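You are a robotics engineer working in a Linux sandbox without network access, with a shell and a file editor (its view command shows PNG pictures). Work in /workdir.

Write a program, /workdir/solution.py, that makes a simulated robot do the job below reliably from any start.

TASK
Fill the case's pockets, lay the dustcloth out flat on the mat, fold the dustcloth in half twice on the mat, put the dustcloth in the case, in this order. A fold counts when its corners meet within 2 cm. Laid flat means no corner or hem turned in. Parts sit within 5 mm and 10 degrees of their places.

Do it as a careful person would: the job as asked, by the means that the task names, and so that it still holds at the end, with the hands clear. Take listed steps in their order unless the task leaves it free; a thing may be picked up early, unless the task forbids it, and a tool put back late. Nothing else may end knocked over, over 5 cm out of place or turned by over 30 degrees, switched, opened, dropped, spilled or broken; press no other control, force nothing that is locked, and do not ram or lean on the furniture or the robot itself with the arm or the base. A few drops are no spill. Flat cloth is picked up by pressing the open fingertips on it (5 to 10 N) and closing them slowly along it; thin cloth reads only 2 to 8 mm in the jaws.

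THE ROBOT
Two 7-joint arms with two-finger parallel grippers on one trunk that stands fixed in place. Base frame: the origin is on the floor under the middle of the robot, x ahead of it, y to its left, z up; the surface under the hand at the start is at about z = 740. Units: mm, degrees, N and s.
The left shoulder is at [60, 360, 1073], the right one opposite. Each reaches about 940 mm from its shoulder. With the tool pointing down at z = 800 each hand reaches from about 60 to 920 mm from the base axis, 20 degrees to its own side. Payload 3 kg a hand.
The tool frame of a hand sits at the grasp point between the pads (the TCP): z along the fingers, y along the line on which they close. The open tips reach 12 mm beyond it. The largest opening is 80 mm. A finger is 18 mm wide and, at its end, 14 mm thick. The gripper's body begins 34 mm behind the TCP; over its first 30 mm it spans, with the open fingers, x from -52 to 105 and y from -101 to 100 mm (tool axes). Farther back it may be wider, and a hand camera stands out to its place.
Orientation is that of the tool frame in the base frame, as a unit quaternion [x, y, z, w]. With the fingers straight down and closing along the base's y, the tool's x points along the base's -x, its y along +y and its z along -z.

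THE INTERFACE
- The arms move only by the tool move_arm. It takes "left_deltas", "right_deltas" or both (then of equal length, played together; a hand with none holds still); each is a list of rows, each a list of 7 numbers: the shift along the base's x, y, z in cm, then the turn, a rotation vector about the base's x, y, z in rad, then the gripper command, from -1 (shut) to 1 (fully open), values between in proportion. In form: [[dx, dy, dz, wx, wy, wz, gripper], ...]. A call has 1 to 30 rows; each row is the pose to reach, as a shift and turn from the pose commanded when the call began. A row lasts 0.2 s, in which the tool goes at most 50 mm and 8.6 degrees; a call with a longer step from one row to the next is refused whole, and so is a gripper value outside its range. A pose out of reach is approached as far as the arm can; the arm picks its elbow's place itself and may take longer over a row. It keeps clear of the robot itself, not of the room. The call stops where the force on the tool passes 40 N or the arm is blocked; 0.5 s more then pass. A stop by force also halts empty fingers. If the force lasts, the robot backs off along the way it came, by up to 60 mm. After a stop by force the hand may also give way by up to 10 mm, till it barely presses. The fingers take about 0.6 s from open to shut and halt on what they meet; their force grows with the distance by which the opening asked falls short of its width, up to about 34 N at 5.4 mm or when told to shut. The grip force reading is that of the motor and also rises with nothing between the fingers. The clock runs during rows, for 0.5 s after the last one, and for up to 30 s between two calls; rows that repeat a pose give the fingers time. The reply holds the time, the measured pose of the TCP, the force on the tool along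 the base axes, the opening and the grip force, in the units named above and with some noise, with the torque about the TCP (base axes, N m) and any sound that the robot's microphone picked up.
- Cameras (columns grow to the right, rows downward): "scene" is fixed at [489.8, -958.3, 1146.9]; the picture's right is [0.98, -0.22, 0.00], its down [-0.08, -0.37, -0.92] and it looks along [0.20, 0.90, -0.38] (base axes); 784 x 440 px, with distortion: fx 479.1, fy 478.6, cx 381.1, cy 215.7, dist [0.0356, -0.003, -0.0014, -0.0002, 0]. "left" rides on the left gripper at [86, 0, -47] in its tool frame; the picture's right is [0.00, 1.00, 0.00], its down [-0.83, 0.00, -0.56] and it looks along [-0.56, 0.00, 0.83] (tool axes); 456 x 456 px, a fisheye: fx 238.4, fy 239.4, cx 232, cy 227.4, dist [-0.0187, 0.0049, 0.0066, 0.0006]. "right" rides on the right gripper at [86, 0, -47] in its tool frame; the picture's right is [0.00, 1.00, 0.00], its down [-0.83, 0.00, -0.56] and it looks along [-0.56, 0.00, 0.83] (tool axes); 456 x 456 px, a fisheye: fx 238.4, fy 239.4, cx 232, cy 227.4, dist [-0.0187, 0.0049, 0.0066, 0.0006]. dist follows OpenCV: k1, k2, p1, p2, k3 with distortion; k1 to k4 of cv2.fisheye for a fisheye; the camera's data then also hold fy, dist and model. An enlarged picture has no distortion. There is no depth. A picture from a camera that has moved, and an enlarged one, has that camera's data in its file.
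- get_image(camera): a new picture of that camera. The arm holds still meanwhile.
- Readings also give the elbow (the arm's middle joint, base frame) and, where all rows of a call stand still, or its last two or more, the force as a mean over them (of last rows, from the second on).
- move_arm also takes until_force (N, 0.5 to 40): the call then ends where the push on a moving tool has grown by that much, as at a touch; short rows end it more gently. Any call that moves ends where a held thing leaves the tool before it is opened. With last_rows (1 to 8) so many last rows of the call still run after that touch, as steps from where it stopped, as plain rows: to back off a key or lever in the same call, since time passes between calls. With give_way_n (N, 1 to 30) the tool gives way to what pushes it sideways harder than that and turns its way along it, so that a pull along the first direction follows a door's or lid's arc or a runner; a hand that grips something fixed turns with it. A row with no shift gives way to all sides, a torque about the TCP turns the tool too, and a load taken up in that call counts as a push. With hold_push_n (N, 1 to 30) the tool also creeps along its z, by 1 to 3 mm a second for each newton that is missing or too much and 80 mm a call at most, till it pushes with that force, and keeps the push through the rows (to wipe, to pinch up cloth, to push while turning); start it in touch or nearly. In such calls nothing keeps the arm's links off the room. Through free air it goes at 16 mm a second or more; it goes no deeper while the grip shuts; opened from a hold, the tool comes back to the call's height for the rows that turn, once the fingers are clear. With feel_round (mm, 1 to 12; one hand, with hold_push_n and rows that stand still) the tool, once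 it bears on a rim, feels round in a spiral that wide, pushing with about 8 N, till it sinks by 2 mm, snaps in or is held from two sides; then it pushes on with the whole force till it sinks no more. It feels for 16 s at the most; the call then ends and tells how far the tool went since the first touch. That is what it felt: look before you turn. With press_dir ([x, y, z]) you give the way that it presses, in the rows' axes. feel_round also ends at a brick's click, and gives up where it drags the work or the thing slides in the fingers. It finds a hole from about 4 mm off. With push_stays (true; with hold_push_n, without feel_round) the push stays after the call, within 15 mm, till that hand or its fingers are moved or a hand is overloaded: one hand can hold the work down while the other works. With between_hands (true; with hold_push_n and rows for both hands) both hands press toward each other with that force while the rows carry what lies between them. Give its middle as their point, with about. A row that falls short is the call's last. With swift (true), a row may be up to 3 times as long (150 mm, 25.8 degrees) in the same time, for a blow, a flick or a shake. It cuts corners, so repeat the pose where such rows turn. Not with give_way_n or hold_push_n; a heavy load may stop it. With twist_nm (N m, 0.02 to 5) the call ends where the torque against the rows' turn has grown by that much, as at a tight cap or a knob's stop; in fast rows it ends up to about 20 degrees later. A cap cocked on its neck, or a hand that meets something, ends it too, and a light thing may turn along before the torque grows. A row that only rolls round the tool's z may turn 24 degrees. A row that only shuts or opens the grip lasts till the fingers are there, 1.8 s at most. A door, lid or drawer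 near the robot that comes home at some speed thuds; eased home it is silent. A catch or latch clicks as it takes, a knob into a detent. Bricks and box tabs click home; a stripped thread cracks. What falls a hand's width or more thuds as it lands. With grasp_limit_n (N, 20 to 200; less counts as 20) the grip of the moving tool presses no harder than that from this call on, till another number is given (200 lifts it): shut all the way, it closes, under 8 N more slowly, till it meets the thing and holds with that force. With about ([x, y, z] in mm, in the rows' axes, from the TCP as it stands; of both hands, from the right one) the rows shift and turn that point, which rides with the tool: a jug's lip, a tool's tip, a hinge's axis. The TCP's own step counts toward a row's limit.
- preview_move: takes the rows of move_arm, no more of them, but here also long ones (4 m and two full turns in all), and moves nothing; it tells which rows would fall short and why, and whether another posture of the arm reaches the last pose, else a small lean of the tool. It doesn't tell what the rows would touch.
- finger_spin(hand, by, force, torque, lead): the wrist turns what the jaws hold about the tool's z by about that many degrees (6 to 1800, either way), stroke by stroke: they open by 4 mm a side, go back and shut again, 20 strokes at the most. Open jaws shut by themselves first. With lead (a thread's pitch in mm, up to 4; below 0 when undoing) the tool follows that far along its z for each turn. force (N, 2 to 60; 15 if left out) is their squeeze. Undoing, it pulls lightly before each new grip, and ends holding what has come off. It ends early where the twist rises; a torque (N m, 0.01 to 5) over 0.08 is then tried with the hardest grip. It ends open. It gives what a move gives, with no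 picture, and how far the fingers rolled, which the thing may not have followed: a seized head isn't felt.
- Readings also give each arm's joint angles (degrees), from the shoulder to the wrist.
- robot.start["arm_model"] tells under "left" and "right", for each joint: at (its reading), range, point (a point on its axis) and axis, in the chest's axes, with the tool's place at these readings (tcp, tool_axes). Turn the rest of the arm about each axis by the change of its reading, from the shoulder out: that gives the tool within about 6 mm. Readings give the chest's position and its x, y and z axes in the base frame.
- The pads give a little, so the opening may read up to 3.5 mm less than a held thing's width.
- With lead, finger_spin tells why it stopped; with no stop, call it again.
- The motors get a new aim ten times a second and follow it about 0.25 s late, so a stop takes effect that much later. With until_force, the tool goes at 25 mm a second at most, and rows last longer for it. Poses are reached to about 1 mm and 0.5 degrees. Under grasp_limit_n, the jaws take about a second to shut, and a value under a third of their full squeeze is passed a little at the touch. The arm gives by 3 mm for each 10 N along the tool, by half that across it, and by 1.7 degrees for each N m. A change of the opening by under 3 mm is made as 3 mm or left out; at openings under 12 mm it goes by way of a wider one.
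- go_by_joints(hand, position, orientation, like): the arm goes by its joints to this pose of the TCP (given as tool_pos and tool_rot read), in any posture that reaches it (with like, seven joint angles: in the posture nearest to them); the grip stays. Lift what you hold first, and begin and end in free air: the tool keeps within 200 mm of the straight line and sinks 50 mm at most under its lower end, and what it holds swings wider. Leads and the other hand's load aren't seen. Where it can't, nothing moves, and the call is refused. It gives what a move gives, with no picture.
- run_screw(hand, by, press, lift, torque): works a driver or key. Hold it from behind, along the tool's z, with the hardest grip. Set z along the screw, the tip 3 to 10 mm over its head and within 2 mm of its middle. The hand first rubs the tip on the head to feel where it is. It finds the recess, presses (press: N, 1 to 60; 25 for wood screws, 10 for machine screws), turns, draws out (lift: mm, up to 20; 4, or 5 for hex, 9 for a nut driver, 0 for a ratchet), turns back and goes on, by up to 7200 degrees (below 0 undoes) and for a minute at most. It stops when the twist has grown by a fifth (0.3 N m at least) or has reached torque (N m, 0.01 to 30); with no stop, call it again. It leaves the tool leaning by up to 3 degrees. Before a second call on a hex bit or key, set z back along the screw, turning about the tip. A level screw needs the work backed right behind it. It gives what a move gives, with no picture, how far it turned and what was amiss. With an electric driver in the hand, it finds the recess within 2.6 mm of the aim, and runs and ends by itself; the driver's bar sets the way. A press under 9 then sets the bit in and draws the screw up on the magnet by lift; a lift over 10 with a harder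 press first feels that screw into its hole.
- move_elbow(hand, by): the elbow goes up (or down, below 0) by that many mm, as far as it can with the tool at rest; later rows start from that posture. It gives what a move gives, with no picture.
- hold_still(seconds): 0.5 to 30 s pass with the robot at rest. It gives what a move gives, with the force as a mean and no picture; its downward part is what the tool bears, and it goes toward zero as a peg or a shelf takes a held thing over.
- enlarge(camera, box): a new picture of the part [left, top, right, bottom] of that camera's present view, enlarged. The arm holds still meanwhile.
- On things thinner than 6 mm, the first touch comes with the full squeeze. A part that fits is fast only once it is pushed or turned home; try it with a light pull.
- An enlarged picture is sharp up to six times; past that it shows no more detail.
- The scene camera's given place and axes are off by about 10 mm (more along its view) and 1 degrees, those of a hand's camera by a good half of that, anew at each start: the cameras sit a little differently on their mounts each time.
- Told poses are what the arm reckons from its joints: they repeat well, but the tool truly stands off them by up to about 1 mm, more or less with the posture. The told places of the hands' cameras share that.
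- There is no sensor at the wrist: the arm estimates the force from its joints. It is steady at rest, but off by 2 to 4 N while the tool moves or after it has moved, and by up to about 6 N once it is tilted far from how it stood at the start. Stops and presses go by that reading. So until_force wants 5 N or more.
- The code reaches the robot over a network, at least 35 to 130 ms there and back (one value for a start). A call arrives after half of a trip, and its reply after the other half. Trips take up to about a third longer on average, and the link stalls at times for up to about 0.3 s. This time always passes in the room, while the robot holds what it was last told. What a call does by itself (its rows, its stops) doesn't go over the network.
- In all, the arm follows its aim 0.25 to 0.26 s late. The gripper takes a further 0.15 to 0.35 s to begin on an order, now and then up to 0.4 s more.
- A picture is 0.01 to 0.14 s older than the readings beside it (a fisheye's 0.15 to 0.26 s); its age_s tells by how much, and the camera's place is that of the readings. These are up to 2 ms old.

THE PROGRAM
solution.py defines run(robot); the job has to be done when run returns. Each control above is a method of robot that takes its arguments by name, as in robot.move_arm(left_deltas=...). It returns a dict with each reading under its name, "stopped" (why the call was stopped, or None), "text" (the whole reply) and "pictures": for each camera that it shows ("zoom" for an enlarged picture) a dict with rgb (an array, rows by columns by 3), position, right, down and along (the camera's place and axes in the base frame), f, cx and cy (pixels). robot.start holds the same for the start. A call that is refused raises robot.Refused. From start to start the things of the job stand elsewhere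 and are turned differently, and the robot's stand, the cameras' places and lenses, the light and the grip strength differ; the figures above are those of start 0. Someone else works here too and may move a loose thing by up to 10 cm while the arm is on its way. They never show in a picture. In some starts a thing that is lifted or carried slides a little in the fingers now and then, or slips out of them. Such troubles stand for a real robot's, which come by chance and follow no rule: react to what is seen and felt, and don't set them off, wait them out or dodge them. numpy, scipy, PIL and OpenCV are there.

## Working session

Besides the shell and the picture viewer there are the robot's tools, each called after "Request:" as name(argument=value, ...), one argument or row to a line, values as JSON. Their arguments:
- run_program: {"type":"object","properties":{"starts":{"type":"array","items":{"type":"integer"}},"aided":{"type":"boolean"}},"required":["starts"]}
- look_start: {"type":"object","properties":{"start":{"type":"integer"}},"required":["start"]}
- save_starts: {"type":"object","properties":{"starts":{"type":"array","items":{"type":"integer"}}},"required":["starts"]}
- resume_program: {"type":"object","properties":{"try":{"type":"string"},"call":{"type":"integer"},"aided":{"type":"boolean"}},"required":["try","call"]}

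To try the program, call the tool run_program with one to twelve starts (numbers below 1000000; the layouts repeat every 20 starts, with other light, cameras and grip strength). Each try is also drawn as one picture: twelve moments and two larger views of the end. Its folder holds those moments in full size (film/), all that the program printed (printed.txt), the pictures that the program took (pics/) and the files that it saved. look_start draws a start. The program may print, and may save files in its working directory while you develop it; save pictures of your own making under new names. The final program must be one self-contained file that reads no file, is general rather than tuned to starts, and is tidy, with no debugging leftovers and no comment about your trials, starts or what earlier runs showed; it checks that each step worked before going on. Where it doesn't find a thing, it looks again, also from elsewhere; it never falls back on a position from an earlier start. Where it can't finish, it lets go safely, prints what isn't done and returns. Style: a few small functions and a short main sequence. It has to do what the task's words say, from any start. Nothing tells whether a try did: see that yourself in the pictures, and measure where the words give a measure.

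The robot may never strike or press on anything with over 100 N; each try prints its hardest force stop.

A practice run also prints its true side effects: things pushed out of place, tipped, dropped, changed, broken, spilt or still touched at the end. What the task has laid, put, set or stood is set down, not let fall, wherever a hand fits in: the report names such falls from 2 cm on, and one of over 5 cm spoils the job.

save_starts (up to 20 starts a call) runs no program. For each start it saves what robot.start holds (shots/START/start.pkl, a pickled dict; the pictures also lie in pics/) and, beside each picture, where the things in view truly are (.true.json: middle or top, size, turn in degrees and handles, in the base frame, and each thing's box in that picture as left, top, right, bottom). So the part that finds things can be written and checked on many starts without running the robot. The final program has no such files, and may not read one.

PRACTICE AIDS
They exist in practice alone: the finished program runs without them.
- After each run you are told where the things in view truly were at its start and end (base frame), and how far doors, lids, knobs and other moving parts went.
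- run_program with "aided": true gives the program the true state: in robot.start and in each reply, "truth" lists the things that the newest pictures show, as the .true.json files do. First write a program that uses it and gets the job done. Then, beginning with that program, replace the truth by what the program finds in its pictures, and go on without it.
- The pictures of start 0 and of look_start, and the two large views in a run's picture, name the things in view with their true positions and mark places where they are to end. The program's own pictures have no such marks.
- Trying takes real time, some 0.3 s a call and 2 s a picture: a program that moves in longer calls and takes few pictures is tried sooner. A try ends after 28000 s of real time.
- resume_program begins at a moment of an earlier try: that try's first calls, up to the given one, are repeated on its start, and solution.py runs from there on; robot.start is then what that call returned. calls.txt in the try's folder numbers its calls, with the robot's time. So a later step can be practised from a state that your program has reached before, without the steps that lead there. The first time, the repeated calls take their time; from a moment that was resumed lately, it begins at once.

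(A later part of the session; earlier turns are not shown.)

Request:
run_program(
  starts=[40,41,46,47,48,49,50,51,52,55,57,58],
  aided=true,
)

```text
start 40: the program ran to its end; ended at 748 s after 367 calls; force stops 0; side effects: none; picture: runs/147_start40/film.png
truly, at the start (base frame, mm): grease pot middle [825.0, -180.0, 763.0], turned -66.0 degrees; thread lock bottle middle [665.0, -59.0, 782.0], turned 81.0 degrees; tape roll middle [706.0, 16.0, 754.0], turned 122.0 degrees; wax stick middle [729.0, -178.0, 773.0], turned 35.0 degrees; bit box middle [864.0, -99.0, 756.0], turned 4.0 degrees; short screwdriver middle [653.0, -189.0, 756.0], turned -157.0 degrees; dustcloth middle [688.0, 324.0, 758.0], its own corners [[596.0, 329.0, 741.0], [684.0, 242.0, 741.0], [751.0, 237.0, 741.0], [733.0, 454.0, 741.0]], 28% lying open; mat top [745.0, -50.0, 742.0], turned -90.0 degrees; case top [676.0, -410.0, 744.0], turned -90.0 degrees
truly, at the end (base frame, mm): grease pot middle [887.0, -326.0, 793.0], turned -39.0 degrees; thread lock bottle middle [895.0, -399.0, 812.0], turned 47.0 degrees; tape roll middle [813.0, -334.0, 784.0], turned 76.0 degrees; wax stick middle [814.0, -406.0, 803.0], turned 15.0 degrees; bit box middle [814.0, -484.0, 786.0], turned -90.0 degrees; short screwdriver middle [892.0, -481.0, 794.0], turned 140.0 degrees; dustcloth middle [675.0, -429.0, 747.0], its own corners [[592.0, -359.0, 745.0], [592.0, -358.0, 745.0], [591.0, -358.0, 746.0], [591.0, -357.0, 749.0]], 25% lying open; mat top [745.0, -50.0, 742.0], turned -90.0 degrees; case top [676.0, -410.0, 744.0], turned -90.0 degrees; blue kit case middle [750.0, -410.0, 763.0], turned -90.0 degrees

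start 41: the program crashed; ended at 919 s after 431 calls; force stops 0; side effects: dust cloth is still touched; picture: runs/147_start41/film.png
truly, at the start (base frame, mm): grease pot middle [800.0, -145.0, 763.0], turned 154.0 degrees; thread lock bottle middle [725.0, -9.0, 782.0], turned 126.0 degrees; tape roll middle [704.0, 90.0, 754.0], turned -142.0 degrees; wax stick middle [707.0, -184.0, 773.0], turned 174.0 degrees; bit box middle [843.0, -47.0, 756.0], turned 106.0 degrees; short screwdriver middle [674.0, -93.0, 756.0], turned -121.0 degrees; dustcloth middle [698.0, 334.0, 760.0], its own corners [[600.0, 328.0, 741.0], [695.0, 259.0, 741.0], [737.0, 260.0, 741.0], [759.0, 448.0, 741.0]], 27% lying open; mat top [745.0, -50.0, 742.0], turned -90.0 degrees; case top [676.0, -410.0, 744.0], turned -90.0 degrees; blue kit case middle [750.0, -410.0, 763.0], turned -90.0 degrees
truly, at the end (base frame, mm): grease pot middle [888.0, -326.0, 793.0], turned 117.0 degrees; thread lock bottle middle [895.0, -397.0, 812.0], turned 94.0 degrees; tape roll middle [814.0, -331.0, 784.0], turned -178.0 degrees; wax stick middle [815.0, -403.0, 803.0], turned 139.0 degrees; bit box middle [813.0, -482.0, 786.0], turned 90.0 degrees; short screwdriver middle [892.0, -479.0, 794.0], turned 140.0 degrees; dustcloth middle [630.0, -26.0, 746.0], its own corners [[617.0, -248.0, 743.0], [755.0, -19.0, 743.0], [567.0, 203.0, 742.0], [741.0, -84.0, 742.0]], 42% lying open; mat top [745.0, -50.0, 742.0], turned -90.0 degrees; case top [676.0, -410.0, 744.0], turned -90.0 degrees; blue kit case middle [750.0, -410.0, 763.0], turned -90.0 degrees; leaflet middle [1093.0, -50.0, 873.0], turned -86.0 degrees
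dev limit

start 46: the program ran to its end; ended at 864 s after 400 calls; force stops 0; side effects: none; picture: runs/147_start46/film.png
truly, at the start (base frame, mm): grease pot middle [594.0, -171.0, 763.0], turned 162.0 degrees; thread lock bottle middle [871.0, -150.0, 782.0], turned -91.0 degrees; tape roll middle [693.0, 76.0, 754.0], turned 87.0 degrees; wax stick middle [816.0, -7.0, 773.0], turned 95.0 degrees; bit box middle [779.0, -149.0, 756.0], turned -94.0 degrees; short screwdriver middle [686.0, -51.0, 756.0], turned -143.0 degrees; dustcloth middle [698.0, 323.0, 762.0], its own corners [[623.0, 350.0, 741.0], [699.0, 256.0, 742.0], [743.0, 237.0, 741.0], [730.0, 416.0, 741.0]], 20% lying open; mat top [745.0, -50.0, 742.0], turned -90.0 degrees; case top [676.0, -410.0, 744.0], turned -90.0 degrees; blue kit case middle [750.0, -410.0, 763.0], turned -90.0 degrees
truly, at the end (base frame, mm): grease pot middle [888.0, -329.0, 793.0], turned 132.0 degrees; thread lock bottle middle [895.0, -401.0, 812.0], turned -111.0 degrees; tape roll middle [813.0, -337.0, 784.0], turned 38.0 degrees; wax stick middle [813.0, -409.0, 803.0], turned 50.0 degrees; bit box middle [814.0, -485.0, 786.0], turned -90.0 degrees; short screwdriver middle [891.0, -484.0, 794.0], turned 145.0 degrees; dustcloth middle [672.0, -435.0, 747.0], its own corners [[580.0, -370.0, 753.0], [583.0, -371.0, 753.0], [583.0, -372.0, 745.0], [585.0, -372.0, 746.0]], 26% lying open; mat top [745.0, -50.0, 742.0], turned -90.0 degrees; case top [676.0, -414.0, 744.0], turned -90.0 degrees; blue kit case middle [750.0, -414.0, 763.0], turned -90.0 degrees

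start 47: the program ran to its end; ended at 865 s after 406 calls; force stops 0; side effects: none; picture: runs/147_start47/film.png
truly, at the start (base frame, mm): grease pot middle [605.0, 85.0, 763.0], turned -134.0 degrees; thread lock bottle middle [841.0, -214.0, 782.0], turned 127.0 degrees; tape roll middle [810.0, 33.0, 754.0], turned 55.0 degrees; wax stick middle [738.0, -208.0, 773.0], turned 163.0 degrees; bit box middle [692.0, 35.0, 756.0], turned 103.0 degrees; short screwdriver middle [667.0, -113.0, 756.0], turned -175.0 degrees; dustcloth middle [719.0, 288.0, 761.0], its own corners [[634.0, 302.0, 741.0], [721.0, 218.0, 742.0], [778.0, 198.0, 741.0], [763.0, 421.0, 742.0]], 25% lying open; mat top [745.0, -50.0, 742.0], turned -90.0 degrees; case top [676.0, -410.0, 744.0], turned -90.0 degrees; blue kit case middle [750.0, -410.0, 763.0], turned -90.0 degrees
truly, at the end (base frame, mm): grease pot middle [889.0, -326.0, 793.0], turned -169.0 degrees; thread lock bottle middle [894.0, -399.0, 812.0], turned 118.0 degrees; tape roll middle [813.0, -332.0, 784.0], turned 30.0 degrees; wax stick middle [813.0, -404.0, 803.0], turned 128.0 degrees; bit box middle [813.0, -482.0, 786.0], turned 90.0 degrees; short screwdriver middle [891.0, -480.0, 794.0], turned 134.0 degrees; dustcloth middle [677.0, -430.0, 746.0], its own corners [[593.0, -361.0, 748.0], [591.0, -362.0, 749.0], [590.0, -365.0, 745.0], [590.0, -361.0, 747.0]], 25% lying open; mat top [745.0, -50.0, 742.0], turned -90.0 degrees; case top [676.0, -410.0, 744.0], turned -90.0 degrees; blue kit case middle [750.0, -410.0, 763.0], turned -90.0 degrees

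start 48: the program ran to its end; ended at 1032 s after 491 calls; force stops 0; side effects: none; picture: runs/147_start48/film.png
truly, at the start (base frame, mm): grease pot middle [755.0, -19.0, 763.0], turned 164.0 degrees; thread lock bottle middle [830.0, -31.0, 782.0], turned 99.0 degrees; tape roll middle [712.0, -195.0, 754.0], turned 88.0 degrees; wax stick middle [779.0, -115.0, 773.0], turned 21.0 degrees; bit box middle [622.0, 22.0, 756.0], turned -13.0 degrees; short screwdriver middle [652.0, -73.0, 756.0], turned -172.0 degrees; dustcloth middle [673.0, 304.0, 761.0], its own corners [[578.0, 304.0, 741.0], [647.0, 222.0, 741.0], [697.0, 208.0, 741.0], [759.0, 404.0, 741.0]], 24% lying open; mat top [745.0, -50.0, 742.0], turned -90.0 degrees; case top [676.0, -410.0, 744.0], turned -90.0 degrees
truly, at the end (base frame, mm): grease pot middle [888.0, -327.0, 793.0], turned 149.0 degrees; thread lock bottle middle [895.0, -398.0, 812.0], turned 69.0 degrees; tape roll middle [813.0, -332.0, 784.0], turned 93.0 degrees; wax stick middle [814.0, -406.0, 803.0], turned -15.0 degrees; bit box middle [814.0, -482.0, 786.0], turned 90.0 degrees; short screwdriver middle [891.0, -481.0, 794.0], turned 140.0 degrees; dustcloth middle [719.0, -34.0, 743.0], its own corners [[577.0, -213.0, 743.0], [579.0, 128.0, 750.0], [865.0, 149.0, 744.0], [872.0, -208.0, 743.0]], 100% lying open; mat top [745.0, -50.0, 742.0], turned -90.0 degrees; case top [676.0, -410.0, 744.0], turned -90.0 degrees; blue kit case middle [750.0, -410.0, 763.0], turned -90.0 degrees
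Not done: the dustcloth is not folded and in the case (the dustcloth could not be laid flat).

start 49: the program ran to its end; ended at 976 s after 526 calls; force stops 0; side effects: none; picture: runs/147_start49/film.png
truly, at the start (base frame, mm): grease pot middle [786.0, 94.0, 763.0], turned 130.0 degrees; thread lock bottle middle [836.0, -185.0, 782.0], turned 131.0 degrees; tape roll middle [642.0, -82.0, 754.0], turned -50.0 degrees; wax stick middle [786.0, -198.0, 773.0], turned 131.0 degrees; bit box middle [800.0, -112.0, 756.0], turned 164.0 degrees; short screwdriver middle [732.0, -17.0, 756.0], turned -175.0 degrees; dustcloth middle [735.0, 329.0, 763.0], its own corners [[655.0, 368.0, 741.0], [694.0, 259.0, 741.0], [723.0, 238.0, 741.0], [792.0, 415.0, 750.0]], 21% lying open; mat top [745.0, -50.0, 742.0], turned -90.0 degrees; case top [676.0, -410.0, 744.0], turned -90.0 degrees
truly, at the end (base frame, mm): grease pot middle [888.0, -326.0, 793.0], turned 75.0 degrees; thread lock bottle middle [895.0, -399.0, 812.0], turned 148.0 degrees; tape roll middle [814.0, -333.0, 784.0], turned -70.0 degrees; wax stick middle [813.0, -404.0, 803.0], turned 90.0 degrees; bit box middle [814.0, -482.0, 786.0], turned 90.0 degrees; short screwdriver middle [892.0, -481.0, 794.0], turned 140.0 degrees; dustcloth middle [676.0, -430.0, 747.0], its own corners [[587.0, -367.0, 745.0], [589.0, -365.0, 745.0], [586.0, -362.0, 747.0], [591.0, -364.0, 748.0]], 26% lying open; mat top [745.0, -50.0, 742.0], turned -90.0 degrees; case top [676.0, -410.0, 744.0], turned -90.0 degrees; blue kit case middle [750.0, -410.0, 763.0], turned -90.0 degrees

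start 50: the program ran to its end; ended at 1069 s after 576 calls; force stops 1, the hardest at 40 N; side effects: none; picture: runs/147_start50/film.png
truly, at the start (base frame, mm): grease pot middle [737.0, -123.0, 763.0], turned 114.0 degrees; thread lock bottle middle [734.0, -219.0, 782.0], turned -105.0 degrees; tape roll middle [695.0, 113.0, 754.0], turned 29.0 degrees; wax stick middle [631.0, 34.0, 773.0], turned -62.0 degrees; bit box middle [831.0, -87.0, 756.0], turned -7.0 degrees; short screwdriver middle [704.0, 10.0, 756.0], turned -156.0 degrees; dustcloth middle [766.0, 313.0, 762.0], its own corners [[683.0, 314.0, 741.0], [765.0, 230.0, 741.0], [806.0, 229.0, 741.0], [791.0, 436.0, 743.0]], 25% lying open; mat top [745.0, -50.0, 742.0], turned -90.0 degrees; case top [676.0, -410.0, 744.0], turned -90.0 degrees
truly, at the end (base frame, mm): grease pot middle [888.0, -325.0, 793.0], turned 79.0 degrees; thread lock bottle middle [895.0, -399.0, 812.0], turned 18.0 degrees; tape roll middle [812.0, -332.0, 784.0], turned -146.0 degrees; wax stick middle [813.0, -404.0, 803.0], turned -132.0 degrees; bit box middle [813.0, -482.0, 786.0], turned -90.0 degrees; short screwdriver middle [891.0, -481.0, 794.0], turned 140.0 degrees; dustcloth middle [677.0, -431.0, 747.0], its own corners [[589.0, -364.0, 745.0], [591.0, -363.0, 747.0], [592.0, -360.0, 748.0], [593.0, -364.0, 755.0]], 25% lying open; mat top [745.0, -50.0, 742.0], turned -90.0 degrees; case top [676.0, -410.0, 744.0], turned -90.0 degrees; blue kit case middle [750.0, -410.0, 763.0], turned -90.0 degrees

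start 51: the program crashed; ended at 1025 s after 468 calls; force stops 0; side effects: dust cloth is still touched; picture: runs/147_start51/film.png
truly, at the start (base frame, mm): grease pot middle [776.0, 33.0, 763.0], turned 27.0 degrees; thread lock bottle middle [861.0, 15.0, 782.0], turned -141.0 degrees; tape roll middle [741.0, 110.0, 754.0], turned -172.0 degrees; wax stick middle [812.0, 191.0, 773.0], turned 12.0 degrees; bit box middle [785.0, -101.0, 756.0], turned 19.0 degrees; short screwdriver middle [687.0, 9.0, 756.0], turned -172.0 degrees; dustcloth middle [796.0, 403.0, 764.0], its own corners [[728.0, 447.0, 741.0], [775.0, 338.0, 742.0], [814.0, 304.0, 741.0], [883.0, 503.0, 743.0]], 24% lying open; mat top [745.0, 50.0, 742.0], turned -90.0 degrees; case top [676.0, -310.0, 744.0], turned -90.0 degrees; blue kit case middle [750.0, -310.0, 763.0], turned -90.0 degrees; leaflet middle [1063.0, -37.0, 873.0], turned -84.0 degrees
truly, at the end (base frame, mm): grease pot middle [887.0, -226.0, 793.0], turned 27.0 degrees; thread lock bottle middle [895.0, -299.0, 812.0], turned 174.0 degrees; tape roll middle [814.0, -233.0, 784.0], turned 169.0 degrees; wax stick middle [814.0, -305.0, 803.0], turned -38.0 degrees; bit box middle [813.0, -382.0, 786.0], turned -90.0 degrees; short screwdriver middle [891.0, -381.0, 794.0], turned 150.0 degrees; dustcloth middle [642.0, 82.0, 748.0], its own corners [[781.0, 30.0, 743.0], [598.0, 295.0, 756.0], [745.0, 132.0, 743.0], [578.0, -124.0, 761.0]], 48% lying open; mat top [745.0, 50.0, 742.0], turned -90.0 degrees; case top [676.0, -310.0, 744.0], turned -90.0 degrees; leaflet middle [1063.0, -37.0, 873.0], turned -84.0 degrees; blue kit case middle [750.0, -310.0, 763.0], turned -90.0 degrees
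dev limit

start 52: the program ran to its end; ended at 726 s after 350 calls; force stops 0; side effects: none; picture: runs/147_start52/film.png
truly, at the start (base frame, mm): grease pot middle [727.0, 166.0, 763.0], turned -126.0 degrees; thread lock bottle middle [637.0, -39.0, 782.0], turned -123.0 degrees; tape roll middle [849.0, 38.0, 754.0], turned -93.0 degrees; wax stick middle [774.0, -89.0, 773.0], turned -175.0 degrees; bit box middle [755.0, -14.0, 756.0], turned -149.0 degrees; short screwdriver middle [621.0, 51.0, 756.0], turned -164.0 degrees; dustcloth middle [701.0, 410.0, 762.0], its own corners [[626.0, 455.0, 741.0], [653.0, 343.0, 741.0], [681.0, 325.0, 741.0], [818.0, 493.0, 744.0]], 23% lying open; mat top [745.0, 50.0, 742.0], turned -90.0 degrees; case top [676.0, -310.0, 744.0], turned -90.0 degrees
truly, at the end (base frame, mm): grease pot middle [888.0, -226.0, 793.0], turned -174.0 degrees; thread lock bottle middle [895.0, -298.0, 812.0], turned -113.0 degrees; tape roll middle [815.0, -233.0, 784.0], turned -111.0 degrees; wax stick middle [814.0, -305.0, 803.0], turned 155.0 degrees; bit box middle [815.0, -383.0, 786.0], turned -90.0 degrees; short screwdriver middle [892.0, -381.0, 794.0], turned 154.0 degrees; dustcloth middle [675.0, -331.0, 747.0], its own corners [[760.0, -260.0, 747.0], [758.0, -262.0, 754.0], [763.0, -266.0, 747.0], [762.0, -264.0, 747.0]], 26% lying open; mat top [745.0, 50.0, 742.0], turned -90.0 degrees; case top [676.0, -310.0, 744.0], turned -90.0 degrees; blue kit case middle [750.0, -310.0, 763.0], turned -90.0 degrees

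start 55: the program crashed; ended at 953 s after 433 calls; force stops 0; side effects: dust cloth is still touched; picture: runs/147_start55/film.png
truly, at the start (base frame, mm): grease pot middle [804.0, -217.0, 763.0], turned 1.0 degrees; thread lock bottle middle [782.0, 105.0, 782.0], turned -62.0 degrees; tape roll middle [646.0, 26.0, 754.0], turned 18.0 degrees; wax stick middle [826.0, -140.0, 773.0], turned 38.0 degrees; bit box middle [752.0, -108.0, 756.0], turned 41.0 degrees; short screwdriver middle [621.0, -176.0, 756.0], turned -168.0 degrees; dustcloth middle [793.0, 322.0, 762.0], its own corners [[724.0, 376.0, 741.0], [762.0, 248.0, 741.0], [811.0, 223.0, 741.0], [847.0, 443.0, 741.0]], 22% lying open; mat top [745.0, -50.0, 742.0], turned -90.0 degrees; case top [676.0, -410.0, 744.0], turned -90.0 degrees; blue kit case middle [750.0, -410.0, 763.0], turned -90.0 degrees
truly, at the end (base frame, mm): grease pot middle [888.0, -325.0, 793.0], turned -43.0 degrees; thread lock bottle middle [895.0, -398.0, 812.0], turned -96.0 degrees; tape roll middle [813.0, -332.0, 784.0], turned -32.0 degrees; wax stick middle [814.0, -404.0, 803.0], turned 3.0 degrees; bit box middle [815.0, -482.0, 786.0], turned 91.0 degrees; short screwdriver middle [891.0, -480.0, 794.0], turned 140.0 degrees; dustcloth middle [587.0, -41.0, 741.0], its own corners [[735.0, 123.0, 744.0], [723.0, -226.0, 743.0], [472.0, -208.0, 736.0], [484.0, 146.0, 728.0]], 85% lying open; mat top [745.0, -50.0, 742.0], turned -90.0 degrees; case top [676.0, -410.0, 744.0], turned -90.0 degrees; blue kit case middle [750.0, -410.0, 763.0], turned -90.0 degrees
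dev limit

start 57: the program ran to its end; ended at 755 s after 362 calls; force stops 1, the hardest at 40 N; side effects: none; picture: runs/147_start57/film.png
truly, at the start (base frame, mm): grease pot middle [731.0, -80.0, 763.0], turned 74.0 degrees; thread lock bottle middle [749.0, -147.0, 782.0], turned 42.0 degrees; tape roll middle [823.0, -89.0, 754.0], turned -161.0 degrees; wax stick middle [627.0, -169.0, 773.0], turned -59.0 degrees; bit box middle [693.0, -237.0, 756.0], turned -29.0 degrees; short screwdriver middle [650.0, -53.0, 756.0], turned 179.0 degrees; dustcloth middle [767.0, 323.0, 761.0], its own corners [[681.0, 344.0, 741.0], [768.0, 254.0, 741.0], [814.0, 241.0, 741.0], [815.0, 449.0, 741.0]], 23% lying open; mat top [745.0, -50.0, 742.0], turned -90.0 degrees; case top [676.0, -410.0, 744.0], turned -90.0 degrees; blue kit case middle [750.0, -410.0, 763.0], turned -90.0 degrees
truly, at the end (base frame, mm): grease pot middle [889.0, -326.0, 793.0], turned 28.0 degrees; thread lock bottle middle [895.0, -398.0, 812.0], turned 58.0 degrees; tape roll middle [814.0, -333.0, 784.0], turned 164.0 degrees; wax stick middle [813.0, -405.0, 803.0], turned -89.0 degrees; bit box middle [814.0, -482.0, 786.0], turned -91.0 degrees; short screwdriver middle [892.0, -481.0, 794.0], turned 140.0 degrees; dustcloth middle [676.0, -430.0, 747.0], its own corners [[592.0, -359.0, 747.0], [594.0, -361.0, 745.0], [590.0, -362.0, 752.0], [591.0, -359.0, 748.0]], 25% lying open; mat top [745.0, -50.0, 742.0], turned -90.0 degrees; case top [676.0, -410.0, 744.0], turned -90.0 degrees; blue kit case middle [750.0, -410.0, 763.0], turned -90.0 degrees

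start 58: the program ran to its end; ended at 1399 s after 983 calls; force stops 0; side effects: none; picture: runs/147_start58/film.png
truly, at the start (base frame, mm): grease pot middle [839.0, -198.0, 763.0], turned 47.0 degrees; thread lock bottle middle [723.0, 110.0, 782.0], turned 69.0 degrees; tape roll middle [727.0, -173.0, 754.0], turned 16.0 degrees; wax stick middle [825.0, 12.0, 773.0], turned -13.0 degrees; bit box middle [816.0, -78.0, 756.0], turned 79.0 degrees; short screwdriver middle [671.0, -77.0, 756.0], turned 174.0 degrees; dustcloth middle [758.0, 316.0, 762.0], its own corners [[687.0, 371.0, 741.0], [715.0, 248.0, 741.0], [750.0, 221.0, 741.0], [841.0, 421.0, 760.0]], 21% lying open; mat top [745.0, -50.0, 742.0], turned -90.0 degrees; case top [676.0, -410.0, 744.0], turned -90.0 degrees; blue kit case middle [750.0, -410.0, 763.0], turned -90.0 degrees
truly, at the end (base frame, mm): grease pot middle [888.0, -326.0, 793.0], turned 20.0 degrees; thread lock bottle middle [895.0, -398.0, 812.0], turned 38.0 degrees; tape roll middle [814.0, -332.0, 784.0], turned 8.0 degrees; wax stick middle [688.0, -81.0, 752.0], turned -3.0 degrees; bit box middle [816.0, -483.0, 789.0], turned -90.0 degrees; short screwdriver middle [891.0, -480.0, 794.0], turned 149.0 degrees; dustcloth middle [758.0, 316.0, 762.0], its own corners [[687.0, 371.0, 741.0], [715.0, 248.0, 741.0], [750.0, 221.0, 741.0], [841.0, 421.0, 760.0]], 21% lying open; mat top [745.0, -50.0, 742.0], turned -90.0 degrees; case top [676.0, -410.0, 744.0], turned -90.0 degrees; blue kit case middle [750.0, -410.0, 763.0], turned -90.0 degrees
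Not done: the pockets are not filled and the dustcloth is not stowed (not in its pocket: bit box, wax stick).
```

```bash
cd /workdir; cat dev/cl.sh; for s in 41 48; do echo "=== $s"; grep -v "corner \|shut\|touch\|elbow\|grasp\|stagger" runs/147_start$s/log.txt | sed -n '/cpb/,$p' | cut -c1-190 | head -75; done
```

```text
#!/bin/bash
# cloth part of a log
sed -n '/CHECKPOINT cpb\|restored/,$p' /workdir/runs/$1/log.txt | grep -v "^\[[0-9]* t[0-9.]*\] \(find\|pocket\)" | head -${2:-80} | cut -c1-${3:-200}
=== 41
[173 t263.4] CHECKPOINT cpb 173
[178 t272.3] cloth [704.9 339.1 743. ] 28 ([[600, 328, 741], [695, 259, 741], [737, 260, 741], [759, 448, 741]], 0.27, [117, 153, 199, 42, 200, 189])
[178 t272.3] flat? 100.4 [635.5 468.1 743. ] -14.0 300.0 False
[194 t314.9] cloth [688.2 119.2 743. ] 37 ([[743, -72, 743], [683, 87, 755], [662, 357, 781], [614, 49, 747]], 0.38, [170, 438, 177, 272, 79, 314])
[194 t314.9] tail [744.9 -70.1 -84.8 400.5   1. ] [784.  -18.3 -11.6 360.    0.6]
[202 t344.6] stretch 370.2 438.2 2.3 2.3
[211 t361.2] cloth [637.4  10.1 743. ] 44 ([[605, -237, 760], [752, 3, 743], [591, 224, 751], [723, -62, 743]], 0.44, [282, 461, 212, 274, 71, 315])
[211 t361.2] flat? 146.3 [553.9 -12.3 743. ] -48.8 63.6 False
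[211 t361.2] hem [760.8  11.9] [ 603.3 -245.6] 0.5 301.8 1 True
[225 t395.3] cloth [661.1 108.5 743. ] 30 ([[668, -89, 743], [695, 78, 750], [671, 349, 785], [632, 34, 761]], 0.29, [169, 440, 129, 274, 78, 318])
[225 t395.3] tail [668.7 -88.  -85.7 410.7   0.9] [ 618.   -41.5 -154.3  367.9   -0.2]
[233 t421.5] stretch 380.6 428.6 2.3 2.3
[242 t437.6] cloth [652.1  -7.4 743. ] 48 ([[578, -244, 743], [784, 8, 743], [577, 211, 745], [763, -53, 743]], 0.48, [325, 455, 266, 290, 65, 323])
[242 t437.6] flat? 146.3 [575.4 -27.6 743. ] -47.3 50.3 False
[242 t437.6] hem [571.8 212.2] [756.8 -60.8] 0.6 329.8 1 True
[242 t437.6] hem [784.   10.3] [ 573.6 -241.3] 1.0 328.0 1 True
[253 t468.6] stretch 291.1 306.1 1.9 2.3
[259 t482.6] cloth [732.9 -17.7 743. ] 82 ([[853, -206, 743], [857, 129, 743], [594, 146, 744], [640, -200, 750]], 0.8, [335, 437, 213, 264, 394, 349])
[259 t482.6] flat? 52.8 [721.2 -25.2 743. ] 0.1 -12.4 False
[259 t482.6] hem [594.5 147.1] [ 640.7 -202.4] 1.0 352.6 2 True
[259 t482.6] hem [865.7 143.9] [ 843.  -178.3] 0.4 323.0 1 True
[259 t482.6] hem [865.7 143.9] [ 855.  -205.4] 0.4 349.5 0 True
[267 t506.3] stretch 326.1 335.2 1.9 1.9
[273 t521.1] cloth [633.1 -29.8 743. ] 71 ([[738, -210, 743], [738, 136, 743], [522, 147, 658], [523, -198, 655]], 0.73, [346, 426, 233, 232, 407, 345])
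[273 t521.1] stroke [734. 126. 872. 137.   0.  22.] [ 731. -200.  871. -193.  -40.   22.]
[279 t536.6] cloth [716.5 -20.  743. ] 103 ([[865, -203, 743], [872, 147, 743], [576, 159, 744], [568, -193, 747]], 0.99, [350, 463, 297, 296, 456, 352])
[279 t536.6] flat? 8.2 [716.4 -21.  743. ] -1.4 0.2 True
[280 t538.3] CHECKPOINT cpflat 280
[280 t538.3] stroke [599. 137. 545.  96.   0.  10.] [ 591. -172.  545. -218.   -0.   10.]
[286 t552.9] cloth [672.8 -55.4 743. ] 103 ([[822, -235, 743], [821, 120, 743], [525, 120, 741], [525, -233, 745]], 0.98, [355, 463, 297, 296, 461, 353])
[286 t552.9] at edge? 5.0 [672.8 -55.8 743. ] 0.3 [671. -57.   0.]
[295 t579.3] span 276.7 2.3 1.9
[301 t595.9] CHECKPOINT cpstrip 301
[306 t602.0] cloth [662.6 -23.5 743. ] 51 ([[811, 60, 748], [802, 63, 744], [510, 60, 733], [519, 61, 731]], 0.51, [10, 301, 292, 292, 283, 9])
[306 t602.0] strip 808.0 [  65. -113.] [  66. -114.]
[311 t617.0] hooked 3.0 2.3
[316 t631.2] CHECKPOINT cppacket 316
[324 t644.2] cloth [738.3 -22.3 743. ] 27 ([[807, 61, 746], [801, 64, 745], [817, 62, 744], [803, 64, 754]], 0.28, [7, 10, 9, 16, 9, 17])
[324 t644.2] stroke [775.  34. 792.  34.  -0.  22.]
[330 t655.8] cloth [747.1 -22.2 743. ] 28 ([[807, 61, 743], [804, 64, 743], [830, 60, 743], [819, 63, 752]], 0.28, [4, 23, 15, 26, 18, 15])
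[330 t655.8] stroke [791.  33. 805.  33.   0.  22.]
[336 t667.5] cloth [749.9 -23.2 743. ] 28 ([[807, 61, 743], [805, 64, 743], [833, 61, 743], [828, 61, 749]], 0.28, [4, 26, 22, 28, 24, 8])
[336 t667.5] packet 7.3 [750.7 -23.5 743. ] -0.9 [14.5  7.1] 6.0
[349 t702.7] cloth [ 673.  -411.4  743. ] 29 ([[586, -359, 745], [586, -358, 745], [589, -328, 745], [584, -362, 754]], 0.28, [1, 31, 10, 30, 10, 36])
[349 t702.7] packet 18.5 [ 675.8 -411.1  743. ] -87.6 [32.9  6.2] 36.0
[349 t702.7] mishap the corners of the folded cloth do not meet
[357 t715.5] cloth [ 673.5 -411.2  743. ] 29 ([[586, -359, 745], [586, -358, 745], [589, -328, 745], [584, -362, 754]], 0.28, [1, 31, 10, 30, 10, 36])
[357 t715.5] flat? 146.2 [ 721.1 -310.   743. ] 8.5 248.0 False
   [stop] 363 stopped in row 14 (right hand): the held thing left the tool; the comm [0.0, 0.5, 1.7] [-2.4, -0.3, 1.8]
[377 t767.8] cloth [656.6 -95.  743. ] 28 ([[719, -65, 747], [688, -61, 751], [656, -251, 748], [675, -247, 801]], 0.27, [32, 196, 195, 193, 193, 56])
[377 t767.8] tail [630.1  30.  109.7 260.1   0.8] [748.  -56.   14.3 187.7   0.8]
[393 t812.6] cloth [674.4 176.8 743. ] 36 ([[686, 242, 765], [661, 178, 741], [683, -7, 750], [716, 51, 748]], 0.33, [73, 249, 194, 187, 139, 67])
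[393 t812.6] tail [683.1  -3.9 -87.  327.3   0.9] [701.7 333.   64.7  33.8  -0.1]
[409 t861.5] cloth [665.2 106.5 743. ] 33 ([[663, -61, 743], [630, 81, 743], [656, 346, 777], [655, 77, 743]], 0.33, [146, 408, 138, 268, 25, 271])
[409 t861.5] tail [679.3 -76.  -90.3 398.6   0.6] [ 625.   -29.  -145.7  354.4   -0.1]
[417 t885.9] stretch 367.8 414.4 1.9 2.3
[427 t904.5] cloth [642.4 -25.  743. ] 41 ([[617, -248, 743], [755, -19, 743], [567, 203, 742], [752, -73, 743]], 0.42, [267, 454, 221, 291, 54, 332])
[427 t904.5] flat? 140.8 [554.1 -45.7 743. ] -51.3 42.3 False
[427 t904.5] hem [572.1 205.3] [752.  -72.3] 1.0 330.8 1 True
real 1702 cpu 26
=== 48
[189 t275.5] CHECKPOINT cpb 189
[194 t284.4] cloth [680.3 307.3 743. ] 25 ([[578, 304, 741], [647, 222, 741], [697, 208, 741], [759, 404, 741]], 0.24, [107, 153, 207, 52, 214, 206])
[194 t284.4] flat? 99.6 [599.9 427.4 743. ] 68.8 259.8 False
[208 t322.0] cloth [666.4 186.3 743. ] 31 ([[619, 338, 760], [635, 204, 744], [613, 19, 749], [668, 135, 743]], 0.31, [136, 319, 210, 186, 76, 129])
[208 t322.0] tail [ 611.1   26.1 -126.9  299.8    0.7] [748.6 111.6 -23.5 222.7   0.7]
[224 t367.8] cloth [669.4 115.8 743. ] 35 ([[693, -51, 743], [628, 76, 743], [677, 349, 784], [582, 36, 748]], 0.34, [143, 402, 141, 280, 61, 329])
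[224 t367.8] tail [ 667.4  -64.  -105.1  383.6    0.2] [729.  -26.5 -24.1 351.1   0.8]
[232 t393.0] stretch 353.9 416.5 2.1 2.1
[241 t409.3] cloth [634. -51. 743.] 57 ([[612, -282, 741], [763, 13, 743], [582, 158, 743], [716, -100, 743]], 0.55, [331, 441, 210, 232, 122, 291])
[241 t409.3] flat? 134.7 [590.3 -61.  743. ] -35.9 25.0 False
[241 t409.3] hem [540.   85.8] [ 554.  -249.2] 0.1 335.3 2 True
[241 t409.3] hem [768.9  23.8] [ 554.  -249.2] 0.6 347.5 1 True
[241 t409.3] hem [768.9  23.8] [ 610.5 -281.8] 1.0 344.2 2 True
[241 t409.3] hem [772.    4.7] [ 554.  -249.2] 0.7 334.7 1 True
[241 t409.3] hem [772.    4.7] [ 610.5 -281.8] 1.0 328.9 2 True
   [stop] 245 stopped in row 8 (left hand): the held thing left the tool; the comman [0.6, -0.8, 1.6] [1.2, 0.8, -1.3]
   [stop] 246 stopped in row 6 (left hand): the held thing left the tool; the comman [-1.2, 1.0, 1.6] [0.5, 1.2, 1.0]
[251 t437.8] stretch 322.8 336.4 1.8 1.8
[257 t452.2] cloth [623.4 -17.2 743. ] 64 ([[534, -195, 638], [514, 140, 649], [719, 159, 745], [717, -185, 743]], 0.67, [336, 414, 211, 227, 395, 344])
[257 t452.2] stroke [713. 147. 869. 134.   0.  22.] [ 710. -177.  868. -196.  -40.   22.]
[263 t468.5] cloth [714.  -35.6 743. ] 102 ([[573, -217, 743], [578, 129, 751], [865, 146, 743], [870, -202, 743]], 0.99, [346, 466, 297, 288, 441, 348])
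[263 t468.5] flat? 8.8 [713.7 -35.1 743. ] 1.6 1.0 True
[263 t468.5] stroke [608. 104. 576. 134.   0.  10.]
   [text] 264 ['left hand ..(row 10: the arm would meet the other arm; short by 6.0 mm and 1.0 degrees)']
[264 t471.6] mishap row 1 steps farther than a row can; nothing moved
[272 t489.3] cloth [713.8 -35.5 743. ] 102 ([[573, -217, 743], [578, 129, 751], [865, 146, 743], [870, -202, 743]], 0.99, [346, 466, 297, 288, 441, 348])
[272 t489.3] flat? 8.8 [713.6 -35.  743. ] 1.6 1.0 True
[272 t489.3] hem [863.1 144.3] [ 868.4 -202.2] 1.0 346.6 2 True
[272 t489.3] hem [568.7 129.1] [ 573.7 -218.4] 1.0 347.5 2 True
[280 t515.0] stretch 321.9 321.6 2.1 2.1
[286 t529.7] cloth [632.9 -24.1 743. ] 72 ([[527, -197, 657], [517, 135, 665], [737, 158, 744], [738, -196, 743]], 0.73, [332, 422, 228, 235, 406, 354])
[286 t529.7] stroke [731. 145. 869. 138.   0.  22.] [ 731. -189.  868. -201.  -40.   22.]
[292 t545.6] cloth [717.9 -34.7 743. ] 103 ([[578, -213, 743], [579, 128, 753], [864, 150, 744], [872, -206, 743]], 1.0, [341, 462, 294, 286, 444, 356])
[292 t545.6] flat? 6.1 [717.5 -34.8 743. ] 1.6 -2.0 True
[292 t545.6] stroke [610. 106. 579. 136.   0.  10.]
   [text] 293 ['left hand ..row 11: the arm would meet the other arm; short by 25.0 mm and 5.0 degrees)']
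[293 t548.8] mishap row 1 steps farther than a row can; nothing moved
[301 t563.2] cloth [717.7 -34.9 743. ] 103 ([[578, -213, 743], [579, 128, 753], [864, 150, 744], [872, -206, 743]], 1.0, [341, 462, 294, 286, 444, 356])
[301 t563.2] flat? 5.4 [717.3 -34.7 743. ] 1.5 -0.9 True
[301 t563.2] hem [862.6 148.5] [ 870.9 -206.4] 1.0 355.0 1 True
[301 t563.2] hem [577.8 137.1] [ 578.3 -214.1] 1.0 351.2 2 True
[313 t598.9] stretch 327.7 333.2 2.1 1.8
[319 t613.5] cloth [624.6 -21.5 743. ] 67 ([[529, -204, 654], [514, 126, 641], [705, 170, 744], [735, -184, 743]], 0.7, [331, 423, 225, 221, 394, 355])
[319 t613.5] stroke [699. 158. 869. 139.   0.  22.] [ 728. -177.  868. -201.  -40.   22.]
[325 t628.5] cloth [722.2 -33.1 743. ] 103 ([[576, -209, 743], [590, 132, 753], [873, 147, 744], [872, -207, 743]], 0.99, [341, 464, 296, 284, 441, 354])
[325 t628.5] flat? 7.1 [721.9 -33.  743. ] 0.0 -8.0 True
[325 t628.5] stroke [618. 108. 587. 139.   0.  10.]
   [text] 326 ['left hand ..row 11: the arm would meet the other arm; short by 25.0 mm and 5.0 degrees)']
[326 t631.7] mishap row 1 steps farther than a row can; nothing moved
[334 t646.0] cloth [721.9 -32.9 743. ] 103 ([[576, -209, 743], [590, 132, 753], [873, 147, 744], [872, -207, 743]], 0.99, [341, 464, 296, 284, 441, 354])
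[334 t646.0] flat? 5.9 [721.7 -33.1 743. ] 0.1 -7.2 True
[334 t646.0] hem [871.1 146.9] [ 870.8 -207.5] 1.0 354.3 0 True
[334 t646.0] hem [582.2 135.9] [ 577.4 -210.1] 1.0 346.0 2 True
[346 t689.1] stretch 324.5 325.7 2.4 1.8
[352 t704.0] cloth [626.9 -18.6 743. ] 70 ([[529, -197, 653], [518, 136, 648], [715, 170, 744], [736, -186, 743]], 0.72, [333, 421, 226, 222, 400, 357])
[352 t704.0] stroke [709. 158. 869. 140.   0.  22.] [ 728. -179.  868. -202.  -40.   22.]
[358 t719.9] cloth [723.9 -30.4 743. ] 104 ([[576, -206, 743], [589, 136, 751], [874, 150, 744], [872, -206, 743]], 1.0, [342, 464, 296, 285, 444, 356])
[358 t719.9] flat? 6.0 [723.7 -30.9 743. ] -0.3 -9.0 True
[358 t719.9] stroke [618. 112. 588. 142.   0.  10.]
   [text] 359 ['left hand ..row 11: the arm would meet the other arm; short by 25.0 mm and 5.0 degrees)']
[359 t723.3] mishap row 1 steps farther than a row can; nothing moved
[367 t737.0] cloth [723.4 -30.5 743. ] 104 ([[576, -206, 743], [589, 136, 751], [874, 150, 744], [872, -206, 743]], 1.0, [342, 464, 296, 285, 444, 356])
[367 t737.0] flat? 6.8 [723.3 -31.1 743. ] -0.4 -7.9 True
[367 t737.0] hem [872.5 149. ] [ 871.9 -205.4] 1.0 354.4 0 True
[367 t737.0] hem [586.7 143.3] [ 575.  -206.5] 1.0 350.0 2 True
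[375 t758.9] stretch 324.4 323.2 2.1 1.8
[381 t772.9] cloth [628.4 -19.4 743. ] 70 ([[527, -196, 652], [518, 136, 653], [722, 167, 744], [733, -190, 743]], 0.72, [332, 422, 225, 226, 401, 357])
[381 t772.9] stroke [716. 154. 869. 140.   0.  22.] [ 726. -183.  868. -202.  -40.   22.]
[387 t788.7] cloth [717.7 -33.2 743. ] 104 ([[574, -213, 743], [582, 129, 753], [865, 150, 744], [870, -206, 743]], 1.0, [342, 465, 296, 284, 442, 356])
[387 t788.7] flat? 5.8 [717.5 -33.8 743. ] 1.1 -1.0 True
[387 t788.7] stroke [608. 107. 577. 137.   0.  10.]
   [text] 388 ['left hand ..row 11: the arm would meet the other arm; short by 27.0 mm and 6.0 degrees)']
[388 t792.0] mishap row 1 steps farther than a row can; nothing moved
[396 t806.9] cloth [717.3 -33.2 743. ] 104 ([[574, -213, 743], [582, 129, 753], [865, 150, 744], [870, -206, 743]], 1.0, [342, 465, 296, 284, 442, 356])
[396 t806.9] flat? 5.9 [717.1 -34.  743. ] 1.2 0.3 True
```

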